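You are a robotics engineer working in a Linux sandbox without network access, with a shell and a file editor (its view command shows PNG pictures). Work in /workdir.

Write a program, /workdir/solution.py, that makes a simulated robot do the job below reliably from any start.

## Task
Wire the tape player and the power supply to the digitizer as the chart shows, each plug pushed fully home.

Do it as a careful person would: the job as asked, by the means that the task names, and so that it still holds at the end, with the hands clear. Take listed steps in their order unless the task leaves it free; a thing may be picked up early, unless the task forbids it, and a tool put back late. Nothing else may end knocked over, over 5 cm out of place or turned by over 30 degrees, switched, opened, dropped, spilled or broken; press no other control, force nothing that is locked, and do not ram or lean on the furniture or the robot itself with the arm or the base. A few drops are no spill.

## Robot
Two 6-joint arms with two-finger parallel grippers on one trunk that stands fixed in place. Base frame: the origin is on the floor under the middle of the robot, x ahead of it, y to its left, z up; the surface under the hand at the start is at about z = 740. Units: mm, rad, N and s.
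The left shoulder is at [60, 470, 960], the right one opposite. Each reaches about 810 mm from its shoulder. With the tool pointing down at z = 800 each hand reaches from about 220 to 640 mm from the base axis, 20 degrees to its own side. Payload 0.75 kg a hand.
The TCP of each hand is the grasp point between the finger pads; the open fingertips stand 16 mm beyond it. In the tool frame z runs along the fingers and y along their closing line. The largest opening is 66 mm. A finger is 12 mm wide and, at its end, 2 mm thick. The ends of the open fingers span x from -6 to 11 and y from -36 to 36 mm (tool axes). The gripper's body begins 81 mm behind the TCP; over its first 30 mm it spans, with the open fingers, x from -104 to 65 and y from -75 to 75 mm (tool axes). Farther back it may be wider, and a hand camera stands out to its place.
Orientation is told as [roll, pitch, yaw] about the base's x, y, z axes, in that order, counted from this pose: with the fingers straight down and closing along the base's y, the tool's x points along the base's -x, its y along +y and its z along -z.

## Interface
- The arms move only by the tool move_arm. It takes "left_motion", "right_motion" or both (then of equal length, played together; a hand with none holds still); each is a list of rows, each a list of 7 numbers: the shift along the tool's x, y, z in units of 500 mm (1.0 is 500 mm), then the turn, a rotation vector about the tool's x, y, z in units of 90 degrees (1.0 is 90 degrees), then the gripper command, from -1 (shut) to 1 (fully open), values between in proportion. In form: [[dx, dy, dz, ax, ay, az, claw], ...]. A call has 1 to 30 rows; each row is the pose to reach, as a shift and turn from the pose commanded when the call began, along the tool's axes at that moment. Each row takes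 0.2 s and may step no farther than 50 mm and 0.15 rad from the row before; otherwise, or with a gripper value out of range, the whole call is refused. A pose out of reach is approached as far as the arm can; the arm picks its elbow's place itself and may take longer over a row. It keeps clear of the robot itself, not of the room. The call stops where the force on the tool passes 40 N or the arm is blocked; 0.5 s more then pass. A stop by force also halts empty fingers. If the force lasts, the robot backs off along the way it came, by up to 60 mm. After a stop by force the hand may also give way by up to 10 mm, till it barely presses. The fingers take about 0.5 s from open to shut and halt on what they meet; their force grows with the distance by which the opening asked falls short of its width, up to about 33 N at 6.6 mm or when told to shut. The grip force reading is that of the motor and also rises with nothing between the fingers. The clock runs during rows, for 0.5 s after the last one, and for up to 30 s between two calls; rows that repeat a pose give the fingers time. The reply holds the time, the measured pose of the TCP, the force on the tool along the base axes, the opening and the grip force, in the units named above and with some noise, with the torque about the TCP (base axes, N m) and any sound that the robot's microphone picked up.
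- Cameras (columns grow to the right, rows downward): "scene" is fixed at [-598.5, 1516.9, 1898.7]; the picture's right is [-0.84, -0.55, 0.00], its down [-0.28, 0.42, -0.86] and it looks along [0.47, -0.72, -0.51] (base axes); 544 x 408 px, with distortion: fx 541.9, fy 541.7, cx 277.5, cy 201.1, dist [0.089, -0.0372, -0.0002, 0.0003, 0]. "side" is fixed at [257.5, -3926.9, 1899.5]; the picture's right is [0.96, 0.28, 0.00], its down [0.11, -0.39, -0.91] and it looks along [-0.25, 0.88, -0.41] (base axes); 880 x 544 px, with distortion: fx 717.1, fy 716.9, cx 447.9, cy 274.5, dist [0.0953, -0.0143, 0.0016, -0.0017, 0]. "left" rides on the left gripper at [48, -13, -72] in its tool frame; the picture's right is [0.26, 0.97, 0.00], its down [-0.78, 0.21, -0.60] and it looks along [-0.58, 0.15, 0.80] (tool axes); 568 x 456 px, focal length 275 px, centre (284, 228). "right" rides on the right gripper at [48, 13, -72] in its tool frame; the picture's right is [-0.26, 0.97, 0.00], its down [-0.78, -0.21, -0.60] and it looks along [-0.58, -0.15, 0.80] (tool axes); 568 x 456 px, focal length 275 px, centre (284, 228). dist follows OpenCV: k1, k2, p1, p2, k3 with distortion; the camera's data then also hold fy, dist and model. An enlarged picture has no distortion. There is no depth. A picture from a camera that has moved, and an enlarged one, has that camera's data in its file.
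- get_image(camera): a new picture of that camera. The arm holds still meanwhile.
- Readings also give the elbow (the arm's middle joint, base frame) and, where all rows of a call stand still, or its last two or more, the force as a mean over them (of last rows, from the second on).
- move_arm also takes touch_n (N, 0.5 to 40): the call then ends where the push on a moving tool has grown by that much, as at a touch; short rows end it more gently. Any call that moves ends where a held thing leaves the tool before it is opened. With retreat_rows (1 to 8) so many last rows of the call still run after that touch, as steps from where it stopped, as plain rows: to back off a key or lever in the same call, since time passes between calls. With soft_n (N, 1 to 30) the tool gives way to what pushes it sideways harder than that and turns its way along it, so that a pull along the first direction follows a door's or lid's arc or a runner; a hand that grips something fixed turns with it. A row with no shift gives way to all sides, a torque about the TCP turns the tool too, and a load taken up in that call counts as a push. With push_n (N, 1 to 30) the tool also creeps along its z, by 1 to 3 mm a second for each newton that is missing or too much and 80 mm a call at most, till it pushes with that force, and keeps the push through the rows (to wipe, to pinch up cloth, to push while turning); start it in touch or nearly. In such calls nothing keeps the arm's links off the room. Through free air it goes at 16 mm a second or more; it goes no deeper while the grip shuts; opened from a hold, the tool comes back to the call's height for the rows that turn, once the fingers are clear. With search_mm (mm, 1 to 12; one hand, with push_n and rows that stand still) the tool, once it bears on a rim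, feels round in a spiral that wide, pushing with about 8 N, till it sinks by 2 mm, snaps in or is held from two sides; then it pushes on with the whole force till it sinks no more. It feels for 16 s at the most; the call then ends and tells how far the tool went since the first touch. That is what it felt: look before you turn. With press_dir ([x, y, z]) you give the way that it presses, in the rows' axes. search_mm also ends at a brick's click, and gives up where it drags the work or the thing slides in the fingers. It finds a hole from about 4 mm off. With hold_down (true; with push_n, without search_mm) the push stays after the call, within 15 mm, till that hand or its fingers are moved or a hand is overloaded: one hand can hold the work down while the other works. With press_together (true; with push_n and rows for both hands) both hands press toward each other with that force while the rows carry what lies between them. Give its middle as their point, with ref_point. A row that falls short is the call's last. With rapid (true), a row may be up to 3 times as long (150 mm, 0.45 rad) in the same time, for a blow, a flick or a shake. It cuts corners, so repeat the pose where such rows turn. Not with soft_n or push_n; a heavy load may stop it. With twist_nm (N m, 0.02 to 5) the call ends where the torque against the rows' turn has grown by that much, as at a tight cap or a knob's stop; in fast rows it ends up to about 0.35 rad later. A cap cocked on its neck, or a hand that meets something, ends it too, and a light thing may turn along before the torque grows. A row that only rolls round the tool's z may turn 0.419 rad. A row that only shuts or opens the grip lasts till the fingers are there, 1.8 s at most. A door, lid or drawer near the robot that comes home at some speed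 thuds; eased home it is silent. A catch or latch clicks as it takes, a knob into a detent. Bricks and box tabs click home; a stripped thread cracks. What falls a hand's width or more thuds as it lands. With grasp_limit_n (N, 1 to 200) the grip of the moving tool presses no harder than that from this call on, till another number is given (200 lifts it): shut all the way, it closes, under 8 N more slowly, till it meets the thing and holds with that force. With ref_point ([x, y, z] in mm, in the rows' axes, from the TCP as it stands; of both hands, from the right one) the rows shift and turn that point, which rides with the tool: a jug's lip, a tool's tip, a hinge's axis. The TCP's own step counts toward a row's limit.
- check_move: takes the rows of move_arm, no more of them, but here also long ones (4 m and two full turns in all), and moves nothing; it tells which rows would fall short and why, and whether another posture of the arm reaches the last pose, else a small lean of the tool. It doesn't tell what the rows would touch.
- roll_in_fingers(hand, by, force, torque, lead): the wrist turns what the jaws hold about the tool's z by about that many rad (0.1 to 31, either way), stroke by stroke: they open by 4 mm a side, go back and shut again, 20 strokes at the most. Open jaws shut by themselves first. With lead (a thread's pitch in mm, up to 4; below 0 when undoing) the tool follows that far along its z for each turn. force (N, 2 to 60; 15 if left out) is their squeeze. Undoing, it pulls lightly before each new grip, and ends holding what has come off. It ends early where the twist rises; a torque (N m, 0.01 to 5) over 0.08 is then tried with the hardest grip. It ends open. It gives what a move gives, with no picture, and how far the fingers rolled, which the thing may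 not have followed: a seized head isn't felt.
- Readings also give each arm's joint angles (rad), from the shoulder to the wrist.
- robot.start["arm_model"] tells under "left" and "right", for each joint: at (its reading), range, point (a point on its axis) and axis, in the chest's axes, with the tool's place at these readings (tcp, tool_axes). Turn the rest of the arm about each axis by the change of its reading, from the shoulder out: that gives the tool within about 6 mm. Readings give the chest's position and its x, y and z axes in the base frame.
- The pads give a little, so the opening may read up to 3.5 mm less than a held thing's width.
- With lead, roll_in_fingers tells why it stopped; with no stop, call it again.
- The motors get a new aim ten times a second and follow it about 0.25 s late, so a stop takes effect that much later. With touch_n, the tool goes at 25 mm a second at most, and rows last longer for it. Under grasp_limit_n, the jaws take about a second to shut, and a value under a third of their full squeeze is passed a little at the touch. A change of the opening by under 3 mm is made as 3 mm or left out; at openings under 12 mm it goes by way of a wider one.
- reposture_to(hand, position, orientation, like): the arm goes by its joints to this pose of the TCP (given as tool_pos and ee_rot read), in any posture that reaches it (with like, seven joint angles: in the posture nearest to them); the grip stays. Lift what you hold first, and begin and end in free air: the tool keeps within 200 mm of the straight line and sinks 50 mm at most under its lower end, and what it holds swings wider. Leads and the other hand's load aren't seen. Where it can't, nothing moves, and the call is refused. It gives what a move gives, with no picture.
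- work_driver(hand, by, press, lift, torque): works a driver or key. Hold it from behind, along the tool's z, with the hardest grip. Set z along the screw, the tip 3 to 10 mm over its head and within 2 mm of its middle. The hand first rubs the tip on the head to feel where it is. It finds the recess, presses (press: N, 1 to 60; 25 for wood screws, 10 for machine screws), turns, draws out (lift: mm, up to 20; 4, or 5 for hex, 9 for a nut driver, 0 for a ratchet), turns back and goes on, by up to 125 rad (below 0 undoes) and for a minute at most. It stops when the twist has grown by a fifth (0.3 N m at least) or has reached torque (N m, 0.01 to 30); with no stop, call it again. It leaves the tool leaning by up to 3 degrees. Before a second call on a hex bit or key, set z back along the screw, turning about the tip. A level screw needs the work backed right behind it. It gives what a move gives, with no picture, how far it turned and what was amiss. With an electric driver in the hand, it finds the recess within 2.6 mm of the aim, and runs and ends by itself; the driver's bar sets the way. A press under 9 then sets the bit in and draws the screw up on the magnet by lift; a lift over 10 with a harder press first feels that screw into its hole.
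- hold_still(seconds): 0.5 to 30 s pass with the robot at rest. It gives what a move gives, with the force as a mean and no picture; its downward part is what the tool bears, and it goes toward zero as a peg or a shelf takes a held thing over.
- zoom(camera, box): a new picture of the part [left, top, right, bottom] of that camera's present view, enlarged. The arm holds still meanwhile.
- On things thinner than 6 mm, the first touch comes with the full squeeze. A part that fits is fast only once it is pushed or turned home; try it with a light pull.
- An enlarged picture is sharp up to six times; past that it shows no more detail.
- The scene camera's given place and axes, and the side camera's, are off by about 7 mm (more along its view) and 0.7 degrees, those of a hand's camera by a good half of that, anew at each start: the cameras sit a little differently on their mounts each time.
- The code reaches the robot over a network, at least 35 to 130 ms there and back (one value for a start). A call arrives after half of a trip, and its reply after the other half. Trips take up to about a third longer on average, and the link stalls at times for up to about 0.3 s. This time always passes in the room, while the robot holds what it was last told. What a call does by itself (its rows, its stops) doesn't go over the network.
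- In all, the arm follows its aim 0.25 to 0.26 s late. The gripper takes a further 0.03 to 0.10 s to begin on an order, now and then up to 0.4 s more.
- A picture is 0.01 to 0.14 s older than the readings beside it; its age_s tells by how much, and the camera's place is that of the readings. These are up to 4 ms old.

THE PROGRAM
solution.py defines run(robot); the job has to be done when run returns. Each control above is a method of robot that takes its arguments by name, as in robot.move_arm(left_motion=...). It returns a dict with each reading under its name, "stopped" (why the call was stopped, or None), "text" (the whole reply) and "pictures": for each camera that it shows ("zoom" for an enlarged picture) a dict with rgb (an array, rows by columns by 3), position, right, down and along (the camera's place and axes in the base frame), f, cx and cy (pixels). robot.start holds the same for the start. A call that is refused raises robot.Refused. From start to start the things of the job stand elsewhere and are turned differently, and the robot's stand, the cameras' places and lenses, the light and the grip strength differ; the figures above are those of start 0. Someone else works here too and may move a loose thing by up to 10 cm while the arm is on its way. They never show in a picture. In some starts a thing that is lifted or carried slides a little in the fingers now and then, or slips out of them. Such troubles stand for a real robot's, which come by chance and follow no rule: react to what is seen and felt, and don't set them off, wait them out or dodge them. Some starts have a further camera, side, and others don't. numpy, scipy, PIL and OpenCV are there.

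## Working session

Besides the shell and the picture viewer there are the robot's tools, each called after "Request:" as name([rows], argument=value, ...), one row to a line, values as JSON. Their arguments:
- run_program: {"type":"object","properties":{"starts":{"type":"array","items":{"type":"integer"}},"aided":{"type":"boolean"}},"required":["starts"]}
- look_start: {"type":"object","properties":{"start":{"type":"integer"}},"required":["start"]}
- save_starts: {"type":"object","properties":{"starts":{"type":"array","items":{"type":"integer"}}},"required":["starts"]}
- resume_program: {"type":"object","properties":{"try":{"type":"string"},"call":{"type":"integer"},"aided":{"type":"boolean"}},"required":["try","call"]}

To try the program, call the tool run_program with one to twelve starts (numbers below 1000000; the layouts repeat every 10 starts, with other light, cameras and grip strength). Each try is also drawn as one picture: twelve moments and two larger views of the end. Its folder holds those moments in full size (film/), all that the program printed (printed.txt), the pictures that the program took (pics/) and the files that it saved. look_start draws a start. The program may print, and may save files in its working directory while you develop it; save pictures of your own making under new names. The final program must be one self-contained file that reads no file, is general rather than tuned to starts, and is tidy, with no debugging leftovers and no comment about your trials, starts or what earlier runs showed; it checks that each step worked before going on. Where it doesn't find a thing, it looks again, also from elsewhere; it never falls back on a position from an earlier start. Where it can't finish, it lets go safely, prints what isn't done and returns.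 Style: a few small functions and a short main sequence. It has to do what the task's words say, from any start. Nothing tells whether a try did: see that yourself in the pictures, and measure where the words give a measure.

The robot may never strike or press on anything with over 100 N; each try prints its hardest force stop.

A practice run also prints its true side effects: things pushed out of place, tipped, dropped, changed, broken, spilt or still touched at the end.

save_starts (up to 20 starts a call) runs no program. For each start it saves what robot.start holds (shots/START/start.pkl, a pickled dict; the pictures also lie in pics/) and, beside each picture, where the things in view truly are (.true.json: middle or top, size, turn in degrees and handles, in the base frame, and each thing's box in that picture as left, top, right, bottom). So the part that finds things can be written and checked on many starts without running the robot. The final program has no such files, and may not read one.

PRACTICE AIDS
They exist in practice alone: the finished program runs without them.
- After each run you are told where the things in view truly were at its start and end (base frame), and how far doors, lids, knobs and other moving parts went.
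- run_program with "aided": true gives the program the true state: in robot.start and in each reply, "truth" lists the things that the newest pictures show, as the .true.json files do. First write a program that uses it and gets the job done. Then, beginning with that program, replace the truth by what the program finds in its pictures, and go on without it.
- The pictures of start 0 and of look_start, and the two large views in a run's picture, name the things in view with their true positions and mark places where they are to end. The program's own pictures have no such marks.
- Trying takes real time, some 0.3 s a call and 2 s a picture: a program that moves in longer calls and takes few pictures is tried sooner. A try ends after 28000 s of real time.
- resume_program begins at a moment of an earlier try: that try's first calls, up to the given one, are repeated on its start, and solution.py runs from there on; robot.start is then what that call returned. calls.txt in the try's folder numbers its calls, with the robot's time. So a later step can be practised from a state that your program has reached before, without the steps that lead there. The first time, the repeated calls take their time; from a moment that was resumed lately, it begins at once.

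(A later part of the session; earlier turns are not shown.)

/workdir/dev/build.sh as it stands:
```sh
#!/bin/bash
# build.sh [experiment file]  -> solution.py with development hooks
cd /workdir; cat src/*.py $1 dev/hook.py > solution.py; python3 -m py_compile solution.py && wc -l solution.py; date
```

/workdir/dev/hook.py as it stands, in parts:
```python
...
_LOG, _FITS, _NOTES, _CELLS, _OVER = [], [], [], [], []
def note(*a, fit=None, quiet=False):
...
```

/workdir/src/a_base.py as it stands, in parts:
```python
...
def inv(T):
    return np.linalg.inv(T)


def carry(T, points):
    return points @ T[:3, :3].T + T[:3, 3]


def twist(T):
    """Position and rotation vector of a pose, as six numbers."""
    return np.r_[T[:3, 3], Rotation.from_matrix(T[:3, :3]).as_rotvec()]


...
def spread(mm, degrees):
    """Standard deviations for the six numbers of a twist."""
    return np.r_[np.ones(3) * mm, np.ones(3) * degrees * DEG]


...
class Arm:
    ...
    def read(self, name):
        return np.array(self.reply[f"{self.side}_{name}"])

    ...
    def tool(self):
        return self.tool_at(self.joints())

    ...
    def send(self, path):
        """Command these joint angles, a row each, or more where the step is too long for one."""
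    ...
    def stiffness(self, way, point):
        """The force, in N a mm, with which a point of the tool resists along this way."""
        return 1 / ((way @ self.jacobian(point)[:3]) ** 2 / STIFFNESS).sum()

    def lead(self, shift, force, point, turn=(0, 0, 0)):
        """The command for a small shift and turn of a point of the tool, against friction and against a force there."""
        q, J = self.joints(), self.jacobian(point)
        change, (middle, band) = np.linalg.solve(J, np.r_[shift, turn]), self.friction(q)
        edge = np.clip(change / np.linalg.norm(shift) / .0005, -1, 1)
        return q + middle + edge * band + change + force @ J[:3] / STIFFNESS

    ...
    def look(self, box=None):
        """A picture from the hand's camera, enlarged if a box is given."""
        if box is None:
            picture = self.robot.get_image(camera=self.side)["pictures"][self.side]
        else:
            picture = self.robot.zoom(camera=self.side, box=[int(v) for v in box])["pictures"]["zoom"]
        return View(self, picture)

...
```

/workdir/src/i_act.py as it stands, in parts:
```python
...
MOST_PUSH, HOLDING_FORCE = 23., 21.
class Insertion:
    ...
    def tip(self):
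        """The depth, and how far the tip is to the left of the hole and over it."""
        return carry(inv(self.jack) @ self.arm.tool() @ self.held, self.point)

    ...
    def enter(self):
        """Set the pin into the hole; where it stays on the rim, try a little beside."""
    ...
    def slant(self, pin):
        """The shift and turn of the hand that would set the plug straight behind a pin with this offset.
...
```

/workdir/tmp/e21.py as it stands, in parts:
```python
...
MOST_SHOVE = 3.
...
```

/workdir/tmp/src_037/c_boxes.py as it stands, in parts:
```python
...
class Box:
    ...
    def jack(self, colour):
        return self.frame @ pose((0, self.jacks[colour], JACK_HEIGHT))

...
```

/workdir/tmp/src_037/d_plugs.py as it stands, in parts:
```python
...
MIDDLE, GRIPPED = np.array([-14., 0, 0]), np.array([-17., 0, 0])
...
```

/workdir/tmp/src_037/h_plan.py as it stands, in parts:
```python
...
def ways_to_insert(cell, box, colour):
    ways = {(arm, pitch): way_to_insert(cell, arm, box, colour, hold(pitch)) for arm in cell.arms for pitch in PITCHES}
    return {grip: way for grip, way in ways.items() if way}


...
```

```bash
cd /workdir; for d in runs/039_*; do echo "== ${d: -2}"; grep -E "STATIC|TAP|reentry|stopped|!!" $d/notes.txt | sed -E 's/ +/ /g; s/seen True //; s/False/-/g; s/True/+/g' | cut -c1-170; done
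```

```text
== 18
[135] STATIC yellow right - k 0.44
[154] TAP (7, 60, 8) + - back 0.01 from [ 8.6 -0.1 -0.1] [-0.1 -0.1] hand [16.2 -0.3 -0.5] [15. 0. -0.3] box [ 9.4 -0.2 -1.8]
[174] TAP (7, 35, 8) - - back -2.69 from [ 7.8 -0.2 -0.1] [ 0.9 -1.7] hand [16.8 2.7 -0.7] [ 9.2 0.1 -0.2] box [15.4 2.2 -3.3]
[191] TAP (7, 20, 8) - - back 0.12 from [ 7.8 -0.4 -0.5] [-0.1 -0.1] hand [6.6 0.9 0.1] [10.3 -0. -0.1] box [ 4. 1.1 -1.5]
[202] TAP (0, 35, 4) - - back 0.13 from [ 4.9 -0.2 -0.2] [0.4 0.2] hand [11.6 1.3 0.6] [ 9.1 0. -0. ] box [ 7.3 1.5 -1.7]
[216] TAP (0, 20, 4) - - back 1.32 from [ 3.3 -0.2 0.2] [ 0.7 -0.8] hand [5.5 0.6 0. ] [ 8.3 -0.1 0. ] box [ 0.2 0.1 -0. ]
[226] TAP (0, 55, 4) - - back -0.0 from [ 3.1 -0.1 -0.1] [-0.5 -0.4] hand [12.8 0.4 5.4] [10. -0.1 -0.6] box [ 6. 1.2 -0.9]
[245] TAP (7, 60, 8) - - back -4.38 from [ 8.9 -0.2 -0.2] [ 0.9 -1.1] hand [17.6 2.1 -0.1] [10. -0. -0.1] box [16.5 1.7 -2. ]
[266] TAP (7, 35, 8) + - back 2.55 from [ 8.9 -0.1 -0.3] [-0.1 -1. ] hand [11. 1.9 2.1] [14.6 -0.1 -0.4] box [ 5.3 2.3 -1.1]
[308] TAP (7, 20, 8) - - back 12.35 from [ 7.7 -0.3 -0.7] [ 0. -0.3] hand [5. 1.3 1.6] [10.2 -0.1 -0.3] box [ 2.4 1.8 -0.9]
[342] TAP (0, 35, 4) - - back 0.27 from [ 5. -0.4 -0.2] [ 1.5 -0.3] hand [ 7.2 2.2 -0.2] [ 9.3 -0.5 -0.6] box [ 2.9 1.5 -0.3]
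[361] TAP (0, 20, 4) - - back -0.93 from [ 8.1 -0.3 -0.2] [0.1 0. ] hand [2.9 0.9 2.2] [ 9.6 -0.2 -0.3] box [ 1.4 1. -0.2]
[375] TAP (0, 55, 4) - - back 1.37 from [ 3.7 -0.4 -0.6] [-0.2 -0.9] hand [18.1 2.7 9.8] [ 9.6 -0.3 -1.2] box [12.4 2.9 -1.7]
== 28
[159] STATIC yellow right - k 0.44
[172] TAP (0, 55, 4) + - back -0.22 from [4.8 0.3 0.2] [-0.2 -1.2] hand [13.9 -0.5 -0.8] [14.4 0.7 -0.3] box [ 4.4 -0.4 -0.9]
[195] TAP (0, 20, 4) - - back -1.49 from [3.8 0.2 0.3] [0.1 0.2] hand [ 5.9 0.1 -0.1] [9.1 0.6 0.4] box [ 0.3 -0.2 -0. ]
[210] TAP (7, 60, 8) - - back -0.05 from [ 9.2 0.7 -0. ] [ 0.4 -0.5] hand [19.8 0.8 -0.4] [9.4 0.1 0. ] box [19.1 1.2 -3.6]
[228] TAP (7, 20, 8) - - back -0.6 from [ 8.2 0.1 -0.1] [ 0.4 -0. ] hand [5.6 1.1 0.3] [10.8 0.6 -0.3] box [ 2.9 1. -0.8]
[242] TAP (0, 35, 4) - - back 0.01 from [3.7 0.7 0.2] [0.1 0.1] hand [11.8 1.5 0.1] [9.5 0.6 0. ] box [ 5.5 2. -1.5]
[266] TAP (7, 35, 8) + - back 0.18 from [ 9.1 0.4 -0.3] [-0. -0.2] hand [10.7 0.8 0.6] [14.2 0.8 -0.1] box [ 5.2 1. -1.4]
[280] TAP (0, 55, 4) - - back -4.25 from [ 3.2 0.1 -0.2] [0.5 0.5] hand [11.3 -0.2 1.2] [ 9.8 0.4 -0. ] box [ 4.5 -0.6 -0.5]
[292] TAP (0, 20, 4) - - back -0.01 from [ 3.1 0.5 -0.1] [-0.1 0.2] hand [6.3 0.4 0.2] [ 8.5 0.7 -0.1] box [0.3 0.1 0. ]
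[310] TAP (7, 60, 8) - - back 0.04 from [ 8.9 0.2 -0.1] [ 0.6 -0.9] hand [15.2 2. -0.7] [ 9.6 0.5 -0.2] box [14.4 2. -2.2]
[350] TAP (7, 20, 8) - - back 3.31 from [ 8.5 0.3 -0.3] [ 0.8 -0.4] hand [5.6 2.3 0.2] [10. 0.5 -0.2] box [ 4. 2.1 -0.9]
[365] TAP (0, 35, 4) - - back -0.5 from [ 3.9 0.5 -0.1] [0.1 0.1] hand [9.5 0.7 5. ] [10.2 0.6 -0.5] box [ 3.3 0.9 -0.5]
[387] TAP (7, 35, 8) - - back -2.93 from [ 9.5 0.9 -0.1] [ 0.7 -0.3] hand [11.2 3.9 -0.2] [10. 0.7 -0.2] box [10.7 4.2 -2. ]
== 30
[133] STATIC black right - k 0.8
[146] TAP (0, 20, 4) + - back 0.35 from [ 4.1 -0.1 -0.3] [-0.1 0. ] hand [ 7.5 -0.4 -1.8] [11. -0. -1.1] box [ 0.4 -0.3 0.1]
[160] TAP (0, 55, 4) + - back 0.47 from [ 3.9 -0. -0.2] [0.8 0.9] hand [17.2 -2.3 -4.2] [7.7 0.7 0.9] box [10.7 -2.4 0.6]
[182] TAP (7, 20, 8) + - back -15.67 from [ 5.1 -0.3 -0.8] [ 0.2 -0.4] hand [10. -1.3 -0.8] [10. 0. -0.4] box [ 5. -1.6 1.1]
[202] !! move_arm stopped in row 3 (right hand): the force on the tool passed its limit at 40 N (the readings are from after the stop); the commanded pose is now the meas
[202] stopped stopped in row 3 (right hand): the force on the tool passed its limit at 40 N (the readings are from after the stop); the commanded pose is now the measured
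== 31
[140] STATIC black right - k 0.82
[150] TAP (0, 35, 4) + - back -0.0 from [3.5 0.1 0.3] [1.4 2.8] hand [13.4 -0.6 -1.8] [10.8 0.2 -0. ] box [ 5.8 -1.1 0.6]
[170] TAP (7, 60, 8) - - back -1.74 from [ 5.6 -0.3 -1. ] [ 0.1 -0.6] hand [10.6 -4.7 -5.8] seen - [16.2 -5.2 -6.7] box [ 0. 0. -0.]
== 32
[174] STATIC yellow right - k 0.37
[186] TAP (0, 35, 4) - - back 0.21 from [ 3.6 -0.4 0.1] [-0.2 0.1] hand [8. 0.5 0.8] [ 9.9 -0.5 -0.2] box [ 1.7 1. -0.6]
[196] TAP (0, 55, 4) - - back 0.05 from [ 3. -0.3 0.3] [0. 0.5] hand [12. -0.8 3. ] [ 9.4 -0.2 -0.3] box [ 4.9 -0.1 -0.8]
[217] TAP (7, 20, 8) - - back -2.41 from [ 7.7 -0.1 0.8] [-0.6 0.1] hand [ 4.4 -0.2 0. ] [ 9.2 -0.2 0.1] box [ 2.9 0.9 -0.7]
[234] TAP (7, 35, 8) - - back -0.18 from [ 8.4 -0.3 0.2] [ 0.1 -0.7] hand [ 9.8 1.4 -0.6] [ 9.2 -0.1 0.1] box [ 8.3 1.9 -1.9]
[248] TAP (0, 20, 4) - - back 0.24 from [ 6.9 -0.1 0.4] [0.3 1.2] hand [2.6 0.4 0.7] [ 8.9 -0.3 0.2] box [ 0.9 0.8 -0.1]
[264] TAP (7, 60, 8) - - back 0.19 from [ 8.2 -0.2 0.3] [-0.1 0.3] hand [19.9 -1.4 7.8] [10.1 0.1 -0.2] box [15.8 -1.5 -2.1]
[280] TAP (0, 35, 4) - - back -3.41 from [ 4.2 -0.2 0.3] [-0.1 0.6] hand [ 8. -0.1 1.6] [ 9.2 -0.1 -0. ] box [ 3. 0.7 -0.6]
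[299] TAP (0, 55, 4) - - back 0.0 from [ 7.4 -0.2 0.1] [-0.2 -0.6] hand [19.7 2.6 11.3] [11.9 0.8 1.5] box [14.8 2.5 -2.7]
[342] TAP (7, 20, 8) - - back -7.56 from [ 8.7 0. -0. ] [ 0.5 -2.7] hand [10.7 2.7 -0. ] [ 8.8 0.2 -0.1] box [10.5 2.7 -2.3]
[362] TAP (7, 35, 8) - - back 0.7 from [ 8.6 -0.3 -0.1] [0.2 1. ] hand [12.8 0.5 8.7] [10. 0.1 -0.6] box [10.6 0.6 -1.7]
[376] TAP (0, 20, 4) - - back -4.11 from [ 3.4 -0.1 0.1] [-0.6 -0. ] hand [ 5.8 -0.2 1.7] [8.7 0. 0. ] box [ 0.8 0.3 -0.1]
[399] TAP (7, 60, 8) - - back 0.43 from [ 8.8 0.5 -8.5] [ -0.6 -19.6] hand [ 6.2 0.5 -1. ] [11.6 0.2 -6.2] box [ 4. 1.1 -1. ]
== 33
[160] STATIC black left - k 1.02
[177] TAP (7, 35, 8) - - back 0.39 from [ 5.1 0.3 -0.1] [-0.5 -1.9] hand [13.7 -3.9 -0.1] [ 7.5 -0.3 -0.1] box [10.9 -4.4 2.8]
[185] no reentry
== 34
[146] STATIC yellow left - k 1.48
[156] TAP (0, 20, 4) + - back 0.51 from [ 3.4 0.3 -0.5] [-0.4 -0. ] hand [10.1 -0.2 -0.9] [13.9 0.3 -0.1] box [-0.4 -0. -0.1]
[180] TAP (7, 35, 8) + - back 0.57 from [ 8.2 0.1 -0.2] [-0.2 -0.4] hand [ 9.4 2. -2.1] [12.1 0.4 -0. ] box [ 4.9 1.5 -0.9]
[197] TAP (0, 35, 4) + - back -8.48 from [ 3.4 0.3 -0.1] [ 0.2 -0.1] hand [11.7 1.1 -1.4] [ 9.3 0.2 -0.2] box [ 5.8 1.1 -0.9]
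[220] TAP (7, 20, 8) - - back 0.17 from [ 8.5 0.2 -0.1] [-0.1 0.5] hand [ 9.5 2.7 -0.7] [ 8.3 0.4 -0.1] box [ 9.8 2.7 -2.3]
[233] TAP (0, 55, 4) + - back -0.26 from [ 5.2 0.3 -0.1] [ 0. -0.3] hand [17.4 2.4 -0.8] [13.5 0. -0.5] box [ 8.7 2.3 -2.1]
[241] no reentry
== 38
[138] STATIC yellow right - k 0.44
[149] TAP (0, 35, 4) - - back -0.1 from [ 3.8 -0.1 -0.2] [0.4 0.9] hand [7.2 0.6 0.9] [10.6 -0.2 -0.1] box [ 0.4 0.3 -0.1]
[167] TAP (7, 20, 8) - - back 0.06 from [ 8.2 -0. 0.1] [-0.7 -0.6] hand [11. 1.9 0.1] [9.5 0.1 0.2] box [ 9.7 2.5 -2.4]
[184] TAP (0, 20, 4) - - back -0.44 from [ 3.7 0.1 -0.1] [0.8 0.4] hand [5.6 0.7 0.1] [ 9. -0.2 -0.1] box [0.3 0. 0.2]
[202] TAP (7, 35, 8) - - back 2.21 from [ 8.1 -0.1 0. ] [-0.5 -1.1] hand [13. 0.1 0.3] [10. 0. -0.2] box [11. 0.8 -2.3]
[214] TAP (0, 55, 4) - - back -1.53 from [ 3.8 0. -0. ] [0.1 0.5] hand [15.7 -0.1 5.9] [11.3 0.1 1.3] box [ 8.8 -0.1 -1.3]
[238] TAP (7, 60, 8) - - back -3.72 from [8.9 0.3 1.1] [-0.3 -0.2] hand [15.8 -2.2 4.2] [ 9.6 -0.2 -0.9] box [14.3 -1.6 -1.3]
[250] TAP (0, 35, 4) - - back -4.32 from [ 3.7 -0.1 -0.3] [0.1 0.1] hand [10.7 1.3 2.3] [ 9.5 -0.4 -0.3] box [ 4.8 1.8 -1. ]
[271] TAP (7, 20, 8) - - back 1.77 from [ 8.5 -0.5 -0.1] [-0.6 -0.9] hand [ 6.5 2. -0. ] [10.1 -0.3 -0.1] box [ 4.7 2.8 -1.4]
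[280] TAP (0, 20, 4) - - back 0.04 from [ 4.2 -0.4 -0.4] [-0.3 0. ] hand [6.7 0.2 0.2] [ 9.5 -0.5 -0.1] box [ 1. 0.7 -0.1]
[296] TAP (7, 35, 8) - - back 0.11 from [ 9.1 -0.6 -0.2] [-0.5 -0.4] hand [9.9 1.5 4. ] [10.6 -0.4 -0.2] box [ 7.9 2.6 -1.3]
[307] TAP (0, 55, 4) - - back -3.89 from [ 4.3 -0.2 -0.2] [0.1 0.2] hand [16.6 3. 8.9] [11. -0.5 -0.9] box [ 9.6 3.1 -1.6]
[327] TAP (7, 60, 8) - - back -4.3 from [ 9.4 -0.6 -0.2] [-0.3 -0.1] hand [16.4 -1.1 9.7] [11.2 -0.6 -1. ] box [14.4 -0.7 -0.7]
== 39
[116] STATIC black right + k 0.79
[140] TAP (0, 35, 4) - - back 0.08 from [ 3.3 -0.1 -0.3] [ 1. -0.3] hand [13.5 -1. -4.4] [6.3 0. 0.5] box [ 9.3 -1.8 1.8]
[166] TAP (7, 60, 8) - - back -4.29 from [ 4.6 0.1 -0.2] [ 0. -0.4] hand [ 9.4 -8.4 -12.6] seen - [ 13.8 -8.8 -13.2] box [ 0. 0. -0.]
== 48
[129] STATIC black right + k 0.86
[143] TAP (0, 55, 4) + - back 0.2 from [ 4.8 -0.1 -0.9] [0.1 1.1] hand [14.4 0.3 1.5] [11.3 -0.4 -1.5] box [6.2 0.4 1.3]
[156] TAP (0, 20, 4) - - back -3.48 from [ 3.2 -0.2 -0.5] [0.1 1.3] hand [5.9 0.1 0. ] [ 8.4 -0.1 -1.2] box [ 0.8 -0. 0.2]
[172] TAP (7, 35, 8) - - back 0.39 from [ 5.6 -0.2 -1.1] [ 0.1 -0.2] hand [14. -0.5 -0.1] [ 9.5 -0.4 -1.1] box [ 9.9 -0.7 2.1]
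[187] TAP (7, 60, 8) - - back -0.55 from [ 3.8 -0.1 -0.1] [-0. -0.1] hand [10.4 3.3 1.1] seen - [14.4 3.4 1.2] box [-0. 0. 0.]
== 58
[139] STATIC black right - k 0.89
[152] TAP (0, 55, 4) + - back 0.19 from [ 4.9 -0. -0.4] [-0.5 -0.2] hand [15.4 0. -1.2] [10.2 -0.1 -1. ] box [9.1 0.7 1.7]
[166] TAP (0, 20, 4) - - back -0.57 from [ 4.9 -0.1 -0.2] [-0.2 0.9] hand [ 6.6 -1. -0.3] [ 7.8 0. -1. ] box [ 3.4 -1.3 1. ]
[182] TAP (7, 35, 8) - - back 1.88 from [ 4.1 -0. -0. ] [-1. -0.8] hand [13.6 -1.4 -0.6] [ 9. -0.3 -0.9] box [ 9.4 -0.8 2.1]
[196] TAP (7, 20, 8) + - back -2.54 from [ 5.4 -0.2 -0.5] [-0.2 0.5] hand [10.3 -1.7 -0.2] [11.8 -0.3 -1.1] box [ 4. -1.7 1.1]
[213] TAP (7, 60, 8) + - back -0.87 from [ 5.7 -0.2 -0.9] [ 0.2 -0.9] hand [17.1 -3.2 -0.4] [11.2 -0.6 -1.2] box [11.8 -3.6 2.6]
[224] TAP (0, 35, 4) - - back -3.12 from [ 3.2 -0.2 -0.4] [-0.9 -0.7] hand [ 8.3 -1.7 -1. ] [ 3.9 -0.3 -0.8] box [ 7.3 -1.4 1.5]
[239] TAP (0, 55, 4) - - back 0.25 from [ 4.1 -1.1 0.6] [ 0.1 -0.1] hand [ 8.1 -1. -1.7] seen - [12.2 -2.2 -0.9] box [0. 0. 0.]
== t8
[134] STATIC yellow right - k 0.43
[163] TAP (7, 35, 8) - - back 0.33 from [ 9.1 -0.2 -0.2] [ 1.3 -1.6] hand [21.4 0.4 0. ] [ 8.4 -0.1 0.2] box [22. -0.7 -2.8]
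[190] TAP (7, 20, 8) - - back 0.06 from [ 7.9 -0.1 0.3] [ 0.2 -0.9] hand [14.3 1.2 0.8] [ 8.8 -0.1 0.1] box [13.5 0.9 -2.3]
[218] TAP (7, 60, 8) - - back 0.05 from [ 8.2 -0.2 0.3] [0.2 1.1] hand [12.6 -2.6 2.8] [10.3 -0.3 -0. ] box [10.7 -2.4 -0.3]
[229] TAP (0, 55, 4) - - back -0.66 from [ 3.3 -0.1 0.2] [-0.2 0.1] hand [10.8 -0.3 1.8] [10.4 -0.2 0. ] box [ 3. -0.1 -0. ]
[237] no reentry
```

```bash
cd /workdir && cat > tmp/e22.py <<'E'

_LIMIT = 560
_due = colours_due
def colours_due(cell):
    want = "black" if int(cell.robot.start["left_tool_pos"][0] * 10) % 2 else "yellow"
    if cell.tried_grips[2:] or cell.tried_pulls[1:]: return {c: ways_to_insert(cell, cell.digitizer, c) for c in ("black", "yellow")}
    return {want: ways_to_insert(cell, cell.digitizer, want)}

def stroke(self, first):
    heard, start, push, lean, side, trace = len(self.arm.heard), self.jack, 4., 0., np.zeros(2), []
    fine = np.clip(1.5 * self.arm.stiffness(start[:3, 0], carry(self.held, GRIPPED)), 1, 2)
    seen, home, rest = self.tip(), False, self.jack
    for _ in range(45):
        depth, (aside, turn) = self.tip()[0], self.slant(seen[1:])
        if lean:
            aside[1] = -.3
        side += aside - np.clip(aside, -.3, .3)
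        self.arm.send([self.lead((.8, *aside), (push, side[0], side[1] - lean), turn)])
        trace.append("\n   F%.1f %s d%.1f e%s" % (push, side - (0, lean), self.tip()[0], self.slant(seen[1:])[0]))
        trace[-1] += " R%.0f" % (self.arm.read("force") @ -self.jack[:3, 0])
        snapped = "snap" in self.arm.heard[heard:]
        if abs(self.tip()[0] - seen[0]) > .7 and not snapped:
            if not self.look():
                break
            seen = self.tip()
            if (inv(rest) @ self.jack)[0, 3] > 1.3 and seen[0] > self.plug.pin - 6.5:
                rest, lean = self.jack, min(lean + 2.5 if lean else first, 14)
                push -= 1
            trace[-1] += " SEEN %s ang %s box %s" % (seen, np.degrees((inv(self.jack) @ self.arm.tool() @ self.held)[1:3, 0]), (twist(inv(start) @ self.jack) / spread(1, 1))[[0, 1, 5]])
        elif self.tip()[0] < depth + .4 and np.linalg.norm(self.slant(seen[1:])[0] * (1, not lean)) < .6:
            push += 2 if push < 8 else fine
        home = snapped or seen[0] > self.plug.pin - .3
        if home or push > MOST_PUSH or (inv(start) @ self.jack)[0, 3] > MOST_SHOVE:
            break
    note("push", push, fine, self.tip()[0], home, *trace)
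    self.push((1, 0, 0), [push / 2, 3])
    self.look()
    return home

def draw_out(self):
    for pull in (5, 9, 13, 17):
        self.push((-self.tip()[0] / 2 - 3, 0, 0), [0, -pull, -pull, -pull, 0, 0])
        if self.look() and not self.inside:
            return True
    return False

def push_home(cell, ins):
    for first in (5, 2.5, 8, 5):
        note("STATIC", ins.plug.colour, ins.arm.side, stroke(ins, first))
        if not (draw_out(ins) and ins.enter()):
            note("no reentry"); break
    _OVER.append(1)
    return True
E
dev/build.sh tmp/e22.py
```

```text
1967 solution.py
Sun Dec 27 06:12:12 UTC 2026
```

Request:
run_program(starts=[8,18,28,38,48,58,32,39,34,30,33,31], aided=true)

```text
start 8: the program ran to its end; ended at 428 s after 373 calls; force stops 0; side effects: vt yellow lead b is still touched; picture: runs/040_start8/film.png
truly, at the start (base frame, mm): yellow lead middle [447.0, -150.0, 743.0]; yellow plug middle [570.0, 25.0, 746.0], turned -35.0 degrees; yellow plug middle [323.0, -325.0, 746.0], turned 144.0 degrees; white lead middle [449.0, 35.0, 744.0]; white plug middle [588.0, 235.0, 746.0], turned -36.0 degrees; white plug middle [300.0, -156.0, 746.0], turned 136.0 degrees; red lead middle [409.0, -26.0, 743.0]; red plug middle [588.0, 179.0, 746.0], turned 157.0 degrees; red plug middle [205.0, -219.0, 746.0], turned -40.0 degrees; black lead middle [384.0, -175.0, 743.0]; black plug middle [508.0, -29.0, 746.0], turned 137.0 degrees; black plug middle [260.0, -321.0, 746.0], turned 129.0 degrees; digitizer middle [492.0, -325.0, 777.0], turned -141.0 degrees; power supply middle [349.0, -464.0, 777.0], turned -134.0 degrees; wiring chart middle [573.0, -569.0, 882.0], turned -134.0 degrees
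truly, at the end (base frame, mm): yellow lead middle [478.0, -115.0, 758.0]; yellow plug middle [569.0, 27.0, 747.0], turned -52.0 degrees; yellow plug middle [555.0, -254.0, 785.0], turned -160.0 degrees; white lead middle [449.0, 36.0, 744.0]; white plug middle [588.0, 235.0, 747.0], turned -36.0 degrees; white plug middle [300.0, -157.0, 746.0], turned 139.0 degrees; red lead middle [409.0, -26.0, 743.0]; red plug middle [588.0, 179.0, 746.0], turned 157.0 degrees; red plug middle [205.0, -219.0, 746.0], turned -39.0 degrees; black lead middle [380.0, -171.0, 745.0]; black plug middle [500.0, -21.0, 747.0], turned -41.0 degrees; black plug middle [253.0, -315.0, 747.0], turned 139.0 degrees; digitizer middle [519.0, -364.0, 778.0], turned -158.0 degrees; tape player middle [771.0, -120.0, 785.0], turned -139.0 degrees; power supply middle [348.0, -465.0, 777.0], turned -135.0 degrees; wiring chart middle [573.0, -570.0, 882.0], turned -134.0 degrees
cut short

start 18: the program ran to its end; ended at 279 s after 197 calls; force stops 0; side effects: vt yellow lead b is still touched; picture: runs/040_start18/film.png
truly, at the start (base frame, mm): yellow lead middle [447.0, -150.0, 743.0]; yellow plug middle [570.0, 25.0, 746.0], turned -35.0 degrees; yellow plug middle [323.0, -325.0, 746.0], turned 144.0 degrees; white lead middle [449.0, 35.0, 744.0]; white plug middle [588.0, 235.0, 746.0], turned -36.0 degrees; white plug middle [300.0, -156.0, 746.0], turned 136.0 degrees; red lead middle [409.0, -26.0, 743.0]; red plug middle [588.0, 179.0, 746.0], turned 157.0 degrees; red plug middle [205.0, -219.0, 746.0], turned -40.0 degrees; black lead middle [384.0, -175.0, 743.0]; black plug middle [508.0, -29.0, 746.0], turned 137.0 degrees; black plug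 middle [260.0, -321.0, 746.0], turned 129.0 degrees; digitizer middle [492.0, -325.0, 777.0], turned -141.0 degrees; power supply middle [349.0, -464.0, 777.0], turned -134.0 degrees; wiring chart middle [573.0, -569.0, 882.0], turned -134.0 degrees
truly, at the end (base frame, mm): yellow lead middle [442.0, -86.0, 756.0]; yellow plug middle [569.0, 28.0, 747.0], turned -40.0 degrees; yellow plug middle [489.0, -201.0, 783.0], turned -143.0 degrees; white lead middle [448.0, 36.0, 744.0]; white plug middle [589.0, 235.0, 747.0], turned 129.0 degrees; white plug middle [300.0, -157.0, 747.0], turned -29.0 degrees; red lead middle [409.0, -26.0, 743.0]; red plug middle [588.0, 179.0, 746.0], turned 156.0 degrees; red plug middle [205.0, -219.0, 747.0], turned -32.0 degrees; black lead middle [383.0, -174.0, 743.0]; black plug middle [506.0, -26.0, 747.0], turned -41.0 degrees; black plug middle [258.0, -320.0, 747.0], turned 139.0 degrees; digitizer middle [499.0, -345.0, 777.0], turned -147.0 degrees; tape player middle [771.0, -120.0, 785.0], turned -139.0 degrees; power supply middle [349.0, -464.0, 777.0], turned -134.0 degrees; wiring chart middle [573.0, -569.0, 882.0], turned -134.0 degrees
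cut short

start 28: the program ran to its end; ended at 426 s after 347 calls; force stops 0; side effects: vt yellow lead b is still touched; picture: runs/040_start28/film.png
truly, at the start (base frame, mm): yellow lead middle [447.0, -150.0, 743.0]; yellow plug middle [570.0, 25.0, 746.0], turned -35.0 degrees; yellow plug middle [323.0, -325.0, 746.0], turned 144.0 degrees; white lead middle [449.0, 35.0, 744.0]; white plug middle [588.0, 235.0, 746.0], turned -36.0 degrees; white plug middle [300.0, -156.0, 746.0], turned 136.0 degrees; red lead middle [409.0, -26.0, 743.0]; red plug middle [588.0, 179.0, 746.0], turned 157.0 degrees; red plug middle [205.0, -219.0, 746.0], turned -40.0 degrees; black lead middle [384.0, -175.0, 743.0]; black plug middle [508.0, -29.0, 746.0], turned 137.0 degrees; black plug middle [260.0, -321.0, 746.0], turned 129.0 degrees; digitizer middle [492.0, -325.0, 777.0], turned -141.0 degrees; power supply middle [349.0, -464.0, 777.0], turned -134.0 degrees
truly, at the end (base frame, mm): yellow lead middle [453.0, -114.0, 756.0]; yellow plug middle [560.0, 10.0, 747.0], turned -50.0 degrees; yellow plug middle [526.0, -235.0, 785.0], turned -148.0 degrees; white lead middle [449.0, 36.0, 744.0]; white plug middle [588.0, 235.0, 747.0], turned -36.0 degrees; white plug middle [300.0, -157.0, 746.0], turned 140.0 degrees; red lead middle [409.0, -26.0, 743.0]; red plug middle [588.0, 179.0, 746.0], turned 157.0 degrees; red plug middle [205.0, -219.0, 746.0], turned -40.0 degrees; black lead middle [378.0, -170.0, 745.0]; black plug middle [503.0, -23.0, 747.0], turned -41.0 degrees; black plug middle [254.0, -317.0, 747.0], turned 143.0 degrees; digitizer middle [505.0, -352.0, 777.0], turned -151.0 degrees; tape player middle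 [771.0, -120.0, 785.0], turned -139.0 degrees; power supply middle [348.0, -464.0, 777.0], turned -134.0 degrees; wiring chart middle [573.0, -569.0, 882.0], turned -134.0 degrees
cut short

start 38: the program ran to its end; ended at 341 s after 302 calls; force stops 0; side effects: vt yellow lead b is still touched; picture: runs/040_start38/film.png
truly, at the start (base frame, mm): yellow lead middle [447.0, -150.0, 743.0]; yellow plug middle [570.0, 25.0, 746.0], turned -35.0 degrees; yellow plug middle [323.0, -325.0, 746.0], turned 144.0 degrees; white lead middle [449.0, 35.0, 744.0]; white plug middle [588.0, 235.0, 746.0], turned -36.0 degrees; white plug middle [300.0, -156.0, 746.0], turned 136.0 degrees; red lead middle [409.0, -26.0, 743.0]; red plug middle [588.0, 179.0, 746.0], turned 157.0 degrees; red plug middle [205.0, -219.0, 746.0], turned -40.0 degrees; black lead middle [384.0, -175.0, 743.0]; black plug middle [508.0, -29.0, 746.0], turned 137.0 degrees; black plug middle [260.0, -321.0, 746.0], turned 129.0 degrees; digitizer middle [492.0, -325.0, 777.0], turned -141.0 degrees; power supply middle [349.0, -464.0, 777.0], turned -134.0 degrees; wiring chart middle [573.0, -569.0, 882.0], turned -134.0 degrees
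truly, at the end (base frame, mm): yellow lead middle [484.0, -121.0, 756.0]; yellow plug middle [570.0, 28.0, 747.0], turned -49.0 degrees; yellow plug middle [561.0, -263.0, 785.0], turned -164.0 degrees; white lead middle [449.0, 36.0, 744.0]; white plug middle [588.0, 235.0, 746.0], turned -36.0 degrees; white plug middle [300.0, -157.0, 746.0], turned 138.0 degrees; red lead middle [409.0, -26.0, 743.0]; red plug middle [588.0, 179.0, 746.0], turned 157.0 degrees; red plug middle [205.0, -219.0, 747.0], turned -33.0 degrees; black lead middle [380.0, -171.0, 745.0]; black plug middle [503.0, -23.0, 747.0], turned -41.0 degrees; black plug middle [255.0, -317.0, 747.0], turned 140.0 degrees; digitizer middle [522.0, -372.0, 777.0], turned -160.0 degrees; tape player middle [771.0, -120.0, 785.0], turned -139.0 degrees; power supply middle [347.0, -467.0, 777.0], turned -137.0 degrees; wiring chart middle [575.0, -575.0, 882.0], turned -136.0 degrees
cut short

start 48: the program ran to its end; ended at 311 s after 247 calls; force stops 0; side effects: vt black lead a is still touched; picture: runs/040_start48/film.png
truly, at the start (base frame, mm): yellow lead middle [447.0, -150.0, 743.0]; yellow plug middle [570.0, 25.0, 746.0], turned -35.0 degrees; yellow plug middle [323.0, -325.0, 746.0], turned 144.0 degrees; white lead middle [449.0, 35.0, 744.0]; white plug middle [588.0, 236.0, 746.0], turned -36.0 degrees; white plug middle [300.0, -156.0, 746.0], turned 136.0 degrees; red lead middle [409.0, -26.0, 743.0]; red plug middle [588.0, 180.0, 746.0], turned 157.0 degrees; red plug middle [206.0, -219.0, 746.0], turned -40.0 degrees; black lead middle [384.0, -175.0, 743.0]; black plug middle [508.0, -29.0, 746.0], turned 137.0 degrees; black plug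 middle [260.0, -321.0, 746.0], turned 129.0 degrees; digitizer middle [492.0, -324.0, 777.0], turned -141.0 degrees; power supply middle [349.0, -464.0, 777.0], turned -134.0 degrees
truly, at the end (base frame, mm): yellow lead middle [448.0, -152.0, 744.0]; yellow plug middle [573.0, 22.0, 747.0], turned 145.0 degrees; yellow plug middle [327.0, -329.0, 748.0], turned -26.0 degrees; white lead middle [449.0, 35.0, 744.0]; white plug middle [588.0, 236.0, 746.0], turned -36.0 degrees; white plug middle [300.0, -156.0, 746.0], turned 136.0 degrees; red lead middle [408.0, -26.0, 743.0]; red plug middle [588.0, 180.0, 747.0], turned 153.0 degrees; red plug middle [205.0, -218.0, 747.0], turned 15.0 degrees; black lead middle [264.0, -258.0, 743.0]; black plug middle [376.0, -325.0, 770.0], turned -61.0 degrees; black plug middle [237.0, -359.0, 747.0], turned -141.0 degrees; digitizer middle [498.0, -336.0, 777.0], turned -135.0 degrees; power supply middle [349.0, -464.0, 777.0], turned -134.0 degrees; wiring chart middle [573.0, -569.0, 882.0], turned -134.0 degrees; tape player middle [771.0, -120.0, 785.0], turned -139.0 degrees
cut short

start 58: the program ran to its end; ended at 346 s after 254 calls; force stops 0; side effects: vt black lead a is still touched; picture: runs/040_start58/film.png
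truly, at the start (base frame, mm): yellow lead middle [447.0, -150.0, 743.0]; yellow plug middle [570.0, 25.0, 746.0], turned -35.0 degrees; yellow plug middle [323.0, -325.0, 746.0], turned 144.0 degrees; white lead middle [449.0, 35.0, 744.0]; white plug middle [588.0, 236.0, 746.0], turned -36.0 degrees; white plug middle [300.0, -156.0, 746.0], turned 136.0 degrees; red lead middle [409.0, -26.0, 743.0]; red plug middle [588.0, 180.0, 746.0], turned 157.0 degrees; red plug middle [206.0, -219.0, 746.0], turned -40.0 degrees; black lead middle [384.0, -175.0, 743.0]; black plug middle [508.0, -29.0, 746.0], turned 137.0 degrees; black plug middle [260.0, -321.0, 746.0], turned 129.0 degrees; digitizer middle [492.0, -324.0, 777.0], turned -141.0 degrees; power supply middle [349.0, -464.0, 777.0], turned -134.0 degrees
truly, at the end (base frame, mm): yellow lead middle [447.0, -150.0, 743.0]; yellow plug middle [570.0, 25.0, 746.0], turned -35.0 degrees; yellow plug middle [323.0, -325.0, 746.0], turned 144.0 degrees; white lead middle [449.0, 35.0, 744.0]; white plug middle [588.0, 236.0, 746.0], turned -36.0 degrees; white plug middle [300.0, -156.0, 746.0], turned 136.0 degrees; red lead middle [408.0, -26.0, 743.0]; red plug middle [588.0, 180.0, 747.0], turned 137.0 degrees; red plug middle [204.0, -218.0, 747.0], turned -17.0 degrees; black lead middle [266.0, -241.0, 758.0]; black plug middle [372.0, -308.0, 787.0], turned 59.0 degrees; black plug middle [242.0, -356.0, 747.0], turned -151.0 degrees; digitizer middle [493.0, -328.0, 777.0], turned -140.0 degrees; power supply middle [349.0, -464.0, 777.0], turned -134.0 degrees; wiring chart middle [573.0, -569.0, 882.0], turned -134.0 degrees; tape player middle [771.0, -120.0, 785.0], turned -139.0 degrees
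cut short

start 32: the program ran to its end; ended at 438 s after 317 calls; force stops 0; side effects: vt yellow lead b is still touched; picture: runs/040_start32/film.png
truly, at the start (base frame, mm): yellow lead middle [388.0, -55.0, 743.0]; yellow plug middle [534.0, 101.0, 746.0], turned -49.0 degrees; yellow plug middle [245.0, -215.0, 746.0], turned 137.0 degrees; white lead middle [418.0, 74.0, 743.0]; white plug middle [621.0, 209.0, 747.0], turned -63.0 degrees; white plug middle [215.0, -60.0, 746.0], turned 124.0 degrees; red lead middle [486.0, 96.0, 743.0]; red plug middle [667.0, 316.0, 746.0], turned -36.0 degrees; red plug middle [306.0, -123.0, 746.0], turned -33.0 degrees; black lead middle [370.0, -141.0, 743.0]; black plug middle [534.0, -58.0, 746.0], turned -79.0 degrees; black plug middle [241.0, -280.0, 746.0], turned 143.0 degrees; digitizer middle [477.0, -202.0, 777.0], turned -130.0 degrees; power supply middle [351.0, -370.0, 777.0], turned -132.0 degrees
truly, at the end (base frame, mm): yellow lead middle [415.0, 19.0, 756.0]; yellow plug middle [544.0, 112.0, 747.0], turned -76.0 degrees; yellow plug middle [487.0, -98.0, 786.0], turned -137.0 degrees; white lead middle [414.0, 80.0, 743.0]; white plug middle [621.0, 210.0, 747.0], turned -56.0 degrees; white plug middle [214.0, -60.0, 747.0], turned 129.0 degrees; red lead middle [486.0, 96.0, 743.0]; red plug middle [667.0, 315.0, 747.0], turned -34.0 degrees; red plug middle [302.0, -120.0, 747.0], turned -27.0 degrees; black lead middle [370.0, -141.0, 743.0]; black plug middle [534.0, -58.0, 746.0], turned -79.0 degrees; black plug middle [241.0, -280.0, 746.0], turned 143.0 degrees; digitizer middle [495.0, -222.0, 777.0], turned -139.0 degrees; tape player middle [760.0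, -11.0, 785.0], turned -130.0 degrees; power supply middle [351.0, -370.0, 777.0], turned -132.0 degrees; wiring chart middle [544.0, -487.0, 882.0], turned -135.0 degrees
cut short

start 39: the program ran to its end; ended at 195 s after 159 calls; force stops 0; side effects: vt black lead a is still touched; picture: runs/040_start39/film.png
truly, at the start (base frame, mm): yellow lead middle [418.0, 174.0, 743.0]; yellow plug middle [445.0, 386.0, 746.0], turned -5.0 degrees; yellow plug middle [389.0, -37.0, 746.0], turned 172.0 degrees; white lead middle [408.0, 19.0, 744.0]; white plug middle [361.0, 249.0, 746.0], turned 33.0 degrees; white plug middle [384.0, -222.0, 746.0], turned 175.0 degrees; red lead middle [320.0, 38.0, 743.0]; red plug middle [346.0, 321.0, 746.0], turned -1.0 degrees; red plug middle [293.0, -245.0, 746.0], turned -1.0 degrees; black lead middle [424.0, -126.0, 743.0]; black plug middle [459.0, 63.0, 746.0], turned 166.0 degrees; black plug middle [388.0, -314.0, 746.0], turned 162.0 degrees; tape player middle [632.0, 264.0, 785.0], turned -91.0 degrees; digitizer middle [595.0, -70.0, 777.0], turned -90.0 degrees; power supply middle [544.0, -271.0, 777.0], turned -89.0 degrees
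truly, at the end (base frame, mm): yellow lead middle [418.0, 174.0, 743.0]; yellow plug middle [445.0, 386.0, 746.0], turned -5.0 degrees; yellow plug middle [390.0, -37.0, 747.0], turned 172.0 degrees; white lead middle [393.0, 12.0, 745.0]; white plug middle [353.0, 245.0, 747.0], turned 23.0 degrees; white plug middle [355.0, -226.0, 747.0], turned 162.0 degrees; red lead middle [320.0, 38.0, 743.0]; red plug middle [346.0, 321.0, 747.0], turned -4.0 degrees; red plug middle [293.0, -245.0, 746.0], turned 8.0 degrees; black lead middle [404.0, -205.0, 744.0]; black plug middle [523.0, -142.0, 766.0], turned 29.0 degrees; black plug middle [385.0, -370.0, 747.0], turned -165.0 degrees; digitizer middle [604.0, -70.0, 777.0], turned -86.0 degrees; power supply middle [544.0, -271.0, 777.0], turned -89.0 degrees; wiring chart middle [826.0, -193.0, 882.0], turned -100.0 degrees; tape player middle [632.0, 264.0, 785.0], turned -91.0 degrees
cut short

start 34: the program ran to its end; ended at 346 s after 252 calls; force stops 0; side effects: vt yellow lead b is still touched; picture: runs/040_start34/film.png
truly, at the start (base frame, mm): yellow lead middle [523.0, 97.0, 743.0]; yellow plug middle [660.0, 259.0, 746.0], turned -37.0 degrees; yellow plug middle [356.0, -36.0, 746.0], turned 122.0 degrees; white lead middle [384.0, 144.0, 743.0]; white plug middle [549.0, 323.0, 746.0], turned -42.0 degrees; white plug middle [218.0, -35.0, 746.0], turned 137.0 degrees; red lead middle [469.0, 89.0, 743.0]; red plug middle [633.0, 320.0, 746.0], turned -31.0 degrees; red plug middle [292.0, -133.0, 746.0], turned -34.0 degrees; black lead middle [412.0, -81.0, 743.0]; black plug middle [577.0, 16.0, 746.0], turned 117.0 degrees; black plug middle [245.0,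 -176.0, 746.0], turned 103.0 degrees; digitizer middle [459.0, -216.0, 777.0], turned -131.0 degrees; power supply middle [286.0, -384.0, 777.0], turned -149.0 degrees
truly, at the end (base frame, mm): yellow lead middle [467.0, 73.0, 752.0]; yellow plug middle [605.0, 222.0, 747.0], turned -57.0 degrees; yellow plug middle [459.0, -102.0, 785.0], turned -149.0 degrees; white lead middle [384.0, 144.0, 743.0]; white plug middle [549.0, 323.0, 746.0], turned -42.0 degrees; white plug middle [218.0, -35.0, 746.0], turned 137.0 degrees; red lead middle [466.0, 91.0, 743.0]; red plug middle [633.0, 320.0, 747.0], turned 0.0 degrees; red plug middle [293.0, -134.0, 747.0], turned -38.0 degrees; black lead middle [412.0, -81.0, 743.0]; black plug middle [577.0, 16.0, 746.0], turned 116.0 degrees; black plug middle [245.0, -176.0, 746.0], turned 106.0 degrees; digitizer middle [470.0, -223.0, 777.0], turned -137.0 degrees; tape player middle [753.0, -41.0, 785.0], turned -134.0 degrees; power supply middle [286.0, -384.0, 777.0], turned -149.0 degrees; wiring chart middle [508.0, -461.0, 882.0], turned -141.0 degrees
cut short

start 30: the program ran to its end; ended at 322 s after 277 calls; force stops 0; side effects: vt black lead a is still touched; picture: runs/040_start30/film.png
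truly, at the start (base frame, mm): yellow lead middle [413.0, 141.0, 743.0]; yellow plug middle [440.0, 353.0, 746.0], turned -7.0 degrees; yellow plug middle [384.0, -71.0, 746.0], turned 172.0 degrees; white lead middle [366.0, 146.0, 743.0]; white plug middle [393.0, 388.0, 746.0], turned -7.0 degrees; white plug middle [328.0, -94.0, 747.0], turned 173.0 degrees; red lead middle [339.0, 120.0, 743.0]; red plug middle [309.0, 402.0, 746.0], turned 11.0 degrees; red plug middle [369.0, -163.0, 746.0], turned 12.0 degrees; black lead middle [435.0, -137.0, 743.0]; black plug middle [423.0, 55.0, 746.0], turned -179.0 degrees; black plug middle [447.0, -328.0, 746.0], turned 174.0 degrees; digitizer middle [559.0, -67.0, 777.0], turned -88.0 degrees; power supply middle [576.0, -305.0, 777.0], turned -106.0 degrees; tape player middle [619.0, 282.0, 785.0], turned -83.0 degrees
truly, at the end (base frame, mm): yellow lead middle [413.0, 141.0, 743.0]; yellow plug middle [440.0, 353.0, 746.0], turned -7.0 degrees; yellow plug middle [384.0, -71.0, 746.0], turned 172.0 degrees; white lead middle [366.0, 146.0, 743.0]; white plug middle [393.0, 388.0, 746.0], turned -7.0 degrees; white plug middle [328.0, -94.0, 747.0], turned 173.0 degrees; red lead middle [339.0, 120.0, 743.0]; red plug middle [309.0, 402.0, 746.0], turned 11.0 degrees; red plug middle [369.0, -163.0, 747.0], turned 168.0 degrees; black lead middle [383.0, -233.0, 757.0]; black plug middle [488.0, -149.0, 787.0], turned 161.0 degrees; black plug middle [456.0, -361.0, 747.0], turned -117.0 degrees; digitizer middle [571.0, -62.0, 777.0], turned -85.0 degrees; power supply middle [576.0, -305.0, 777.0], turned -106.0 degrees; wiring chart middle [776.0, -153.0, 882.0], turned -89.0 degrees; tape player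 middle [619.0, 282.0, 785.0], turned -83.0 degrees
cut short

start 33: the program ran to its end; ended at 344 s after 227 calls; force stops 0; side effects: vt black lead a is still touched; picture: runs/040_start33/film.png
truly, at the start (base frame, mm): yellow lead middle [551.0, 146.0, 746.0]; yellow plug middle [716.0, 274.0, 746.0], turned -48.0 degrees; yellow plug middle [353.0, 88.0, 748.0], turned 105.0 degrees; white lead middle [413.0, 109.0, 743.0]; white plug middle [624.0, 232.0, 747.0], turned -71.0 degrees; white plug middle [205.0, -19.0, 746.0], turned 123.0 degrees; red lead middle [469.0, 135.0, 744.0]; red plug middle [688.0, 313.0, 746.0], turned 131.0 degrees; red plug middle [274.0, -64.0, 746.0], turned -31.0 degrees; black lead middle [361.0, 22.0, 744.0]; black plug middle [452.0, 189.0, 746.0], turned 143.0 degrees; black plug middle [281.0, -151.0, 746.0], turned -27.0 degrees; power supply middle [326.0, -291.0, 777.0], turned -143.0 degrees; digitizer middle [496.0, -163.0, 777.0], turned -130.0 degrees
truly, at the end (base frame, mm): yellow lead middle [530.0, 135.0, 744.0]; yellow plug middle [710.0, 250.0, 747.0], turned -59.0 degrees; yellow plug middle [357.0, 10.0, 747.0], turned 133.0 degrees; white lead middle [414.0, 108.0, 743.0]; white plug middle [624.0, 232.0, 747.0], turned -64.0 degrees; white plug middle [205.0, -19.0, 747.0], turned 123.0 degrees; red lead middle [475.0, 125.0, 743.0]; red plug middle [687.0, 314.0, 747.0], turned -45.0 degrees; red plug middle [270.0, -71.0, 747.0], turned 133.0 degrees; black lead middle [339.0, -72.0, 744.0]; black plug middle [387.0, -171.0, 762.0], turned -14.0 degrees; black plug middle [281.0, -141.0, 747.0], turned 1.0 degrees; digitizer middle [505.0, -171.0, 777.0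], turned -125.0 degrees; power supply middle [326.0, -291.0, 777.0], turned -143.0 degrees; wiring chart middle [531.0, -434.0, 882.0], turned -140.0 degrees
cut short

start 31: the program ran to its end; ended at 347 s after 280 calls; force stops 0; side effects: vt black lead a is still touched; picture: runs/040_start31/film.png
truly, at the start (base frame, mm): yellow lead middle [436.0, 22.0, 743.0]; yellow plug middle [456.0, 222.0, 746.0], turned 14.0 degrees; yellow plug middle [362.0, -175.0, 746.0], turned 163.0 degrees; white lead middle [403.0, 86.0, 743.0]; white plug middle [366.0, 324.0, 746.0], turned -174.0 degrees; white plug middle [436.0, -151.0, 746.0], turned -3.0 degrees; red lead middle [322.0, -81.0, 743.0]; red plug middle [381.0, 197.0, 747.0], turned -152.0 degrees; red plug middle [264.0, -359.0, 746.0], turned -8.0 degrees; black lead middle [352.0, -91.0, 743.0]; black plug middle [434.0, 68.0, 747.0], turned -57.0 degrees; black plug middle [331.0, -278.0, 746.0], turned 174.0 degrees; tape player middle [614.0, 219.0, 785.0], turned -91.0 degrees; digitizer middle [563.0, -119.0, 777.0], turned -94.0 degrees; power supply middle [514.0, -343.0, 777.0], turned -118.0 degrees
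truly, at the end (base frame, mm): yellow lead middle [436.0, 22.0, 743.0]; yellow plug middle [457.0, 223.0, 747.0], turned -172.0 degrees; yellow plug middle [362.0, -175.0, 747.0], turned 151.0 degrees; white lead middle [402.0, 86.0, 744.0]; white plug middle [365.0, 324.0, 747.0], turned -175.0 degrees; white plug middle [436.0, -152.0, 747.0], turned -3.0 degrees; red lead middle [322.0, -81.0, 743.0]; red plug middle [381.0, 197.0, 747.0], turned 178.0 degrees; red plug middle [264.0, -359.0, 747.0], turned -8.0 degrees; black lead middle [333.0, -203.0, 759.0]; black plug middle [483.0, -209.0, 787.0], turned -99.0 degrees; black plug middle [321.0, -309.0, 747.0], turned -130.0 degrees; digitizer middle [572.0, -127.0, 777.0], turned -89.0 degrees; power supply middle [514.0, -343.0, 777.0], turned -118.0 degrees; wiring chart middle [793.0, -204.0, 882.0], turned -89.0 degrees; tape player middle [614.0, 219.0, 785.0], turned -91.0 degrees
cut short
```

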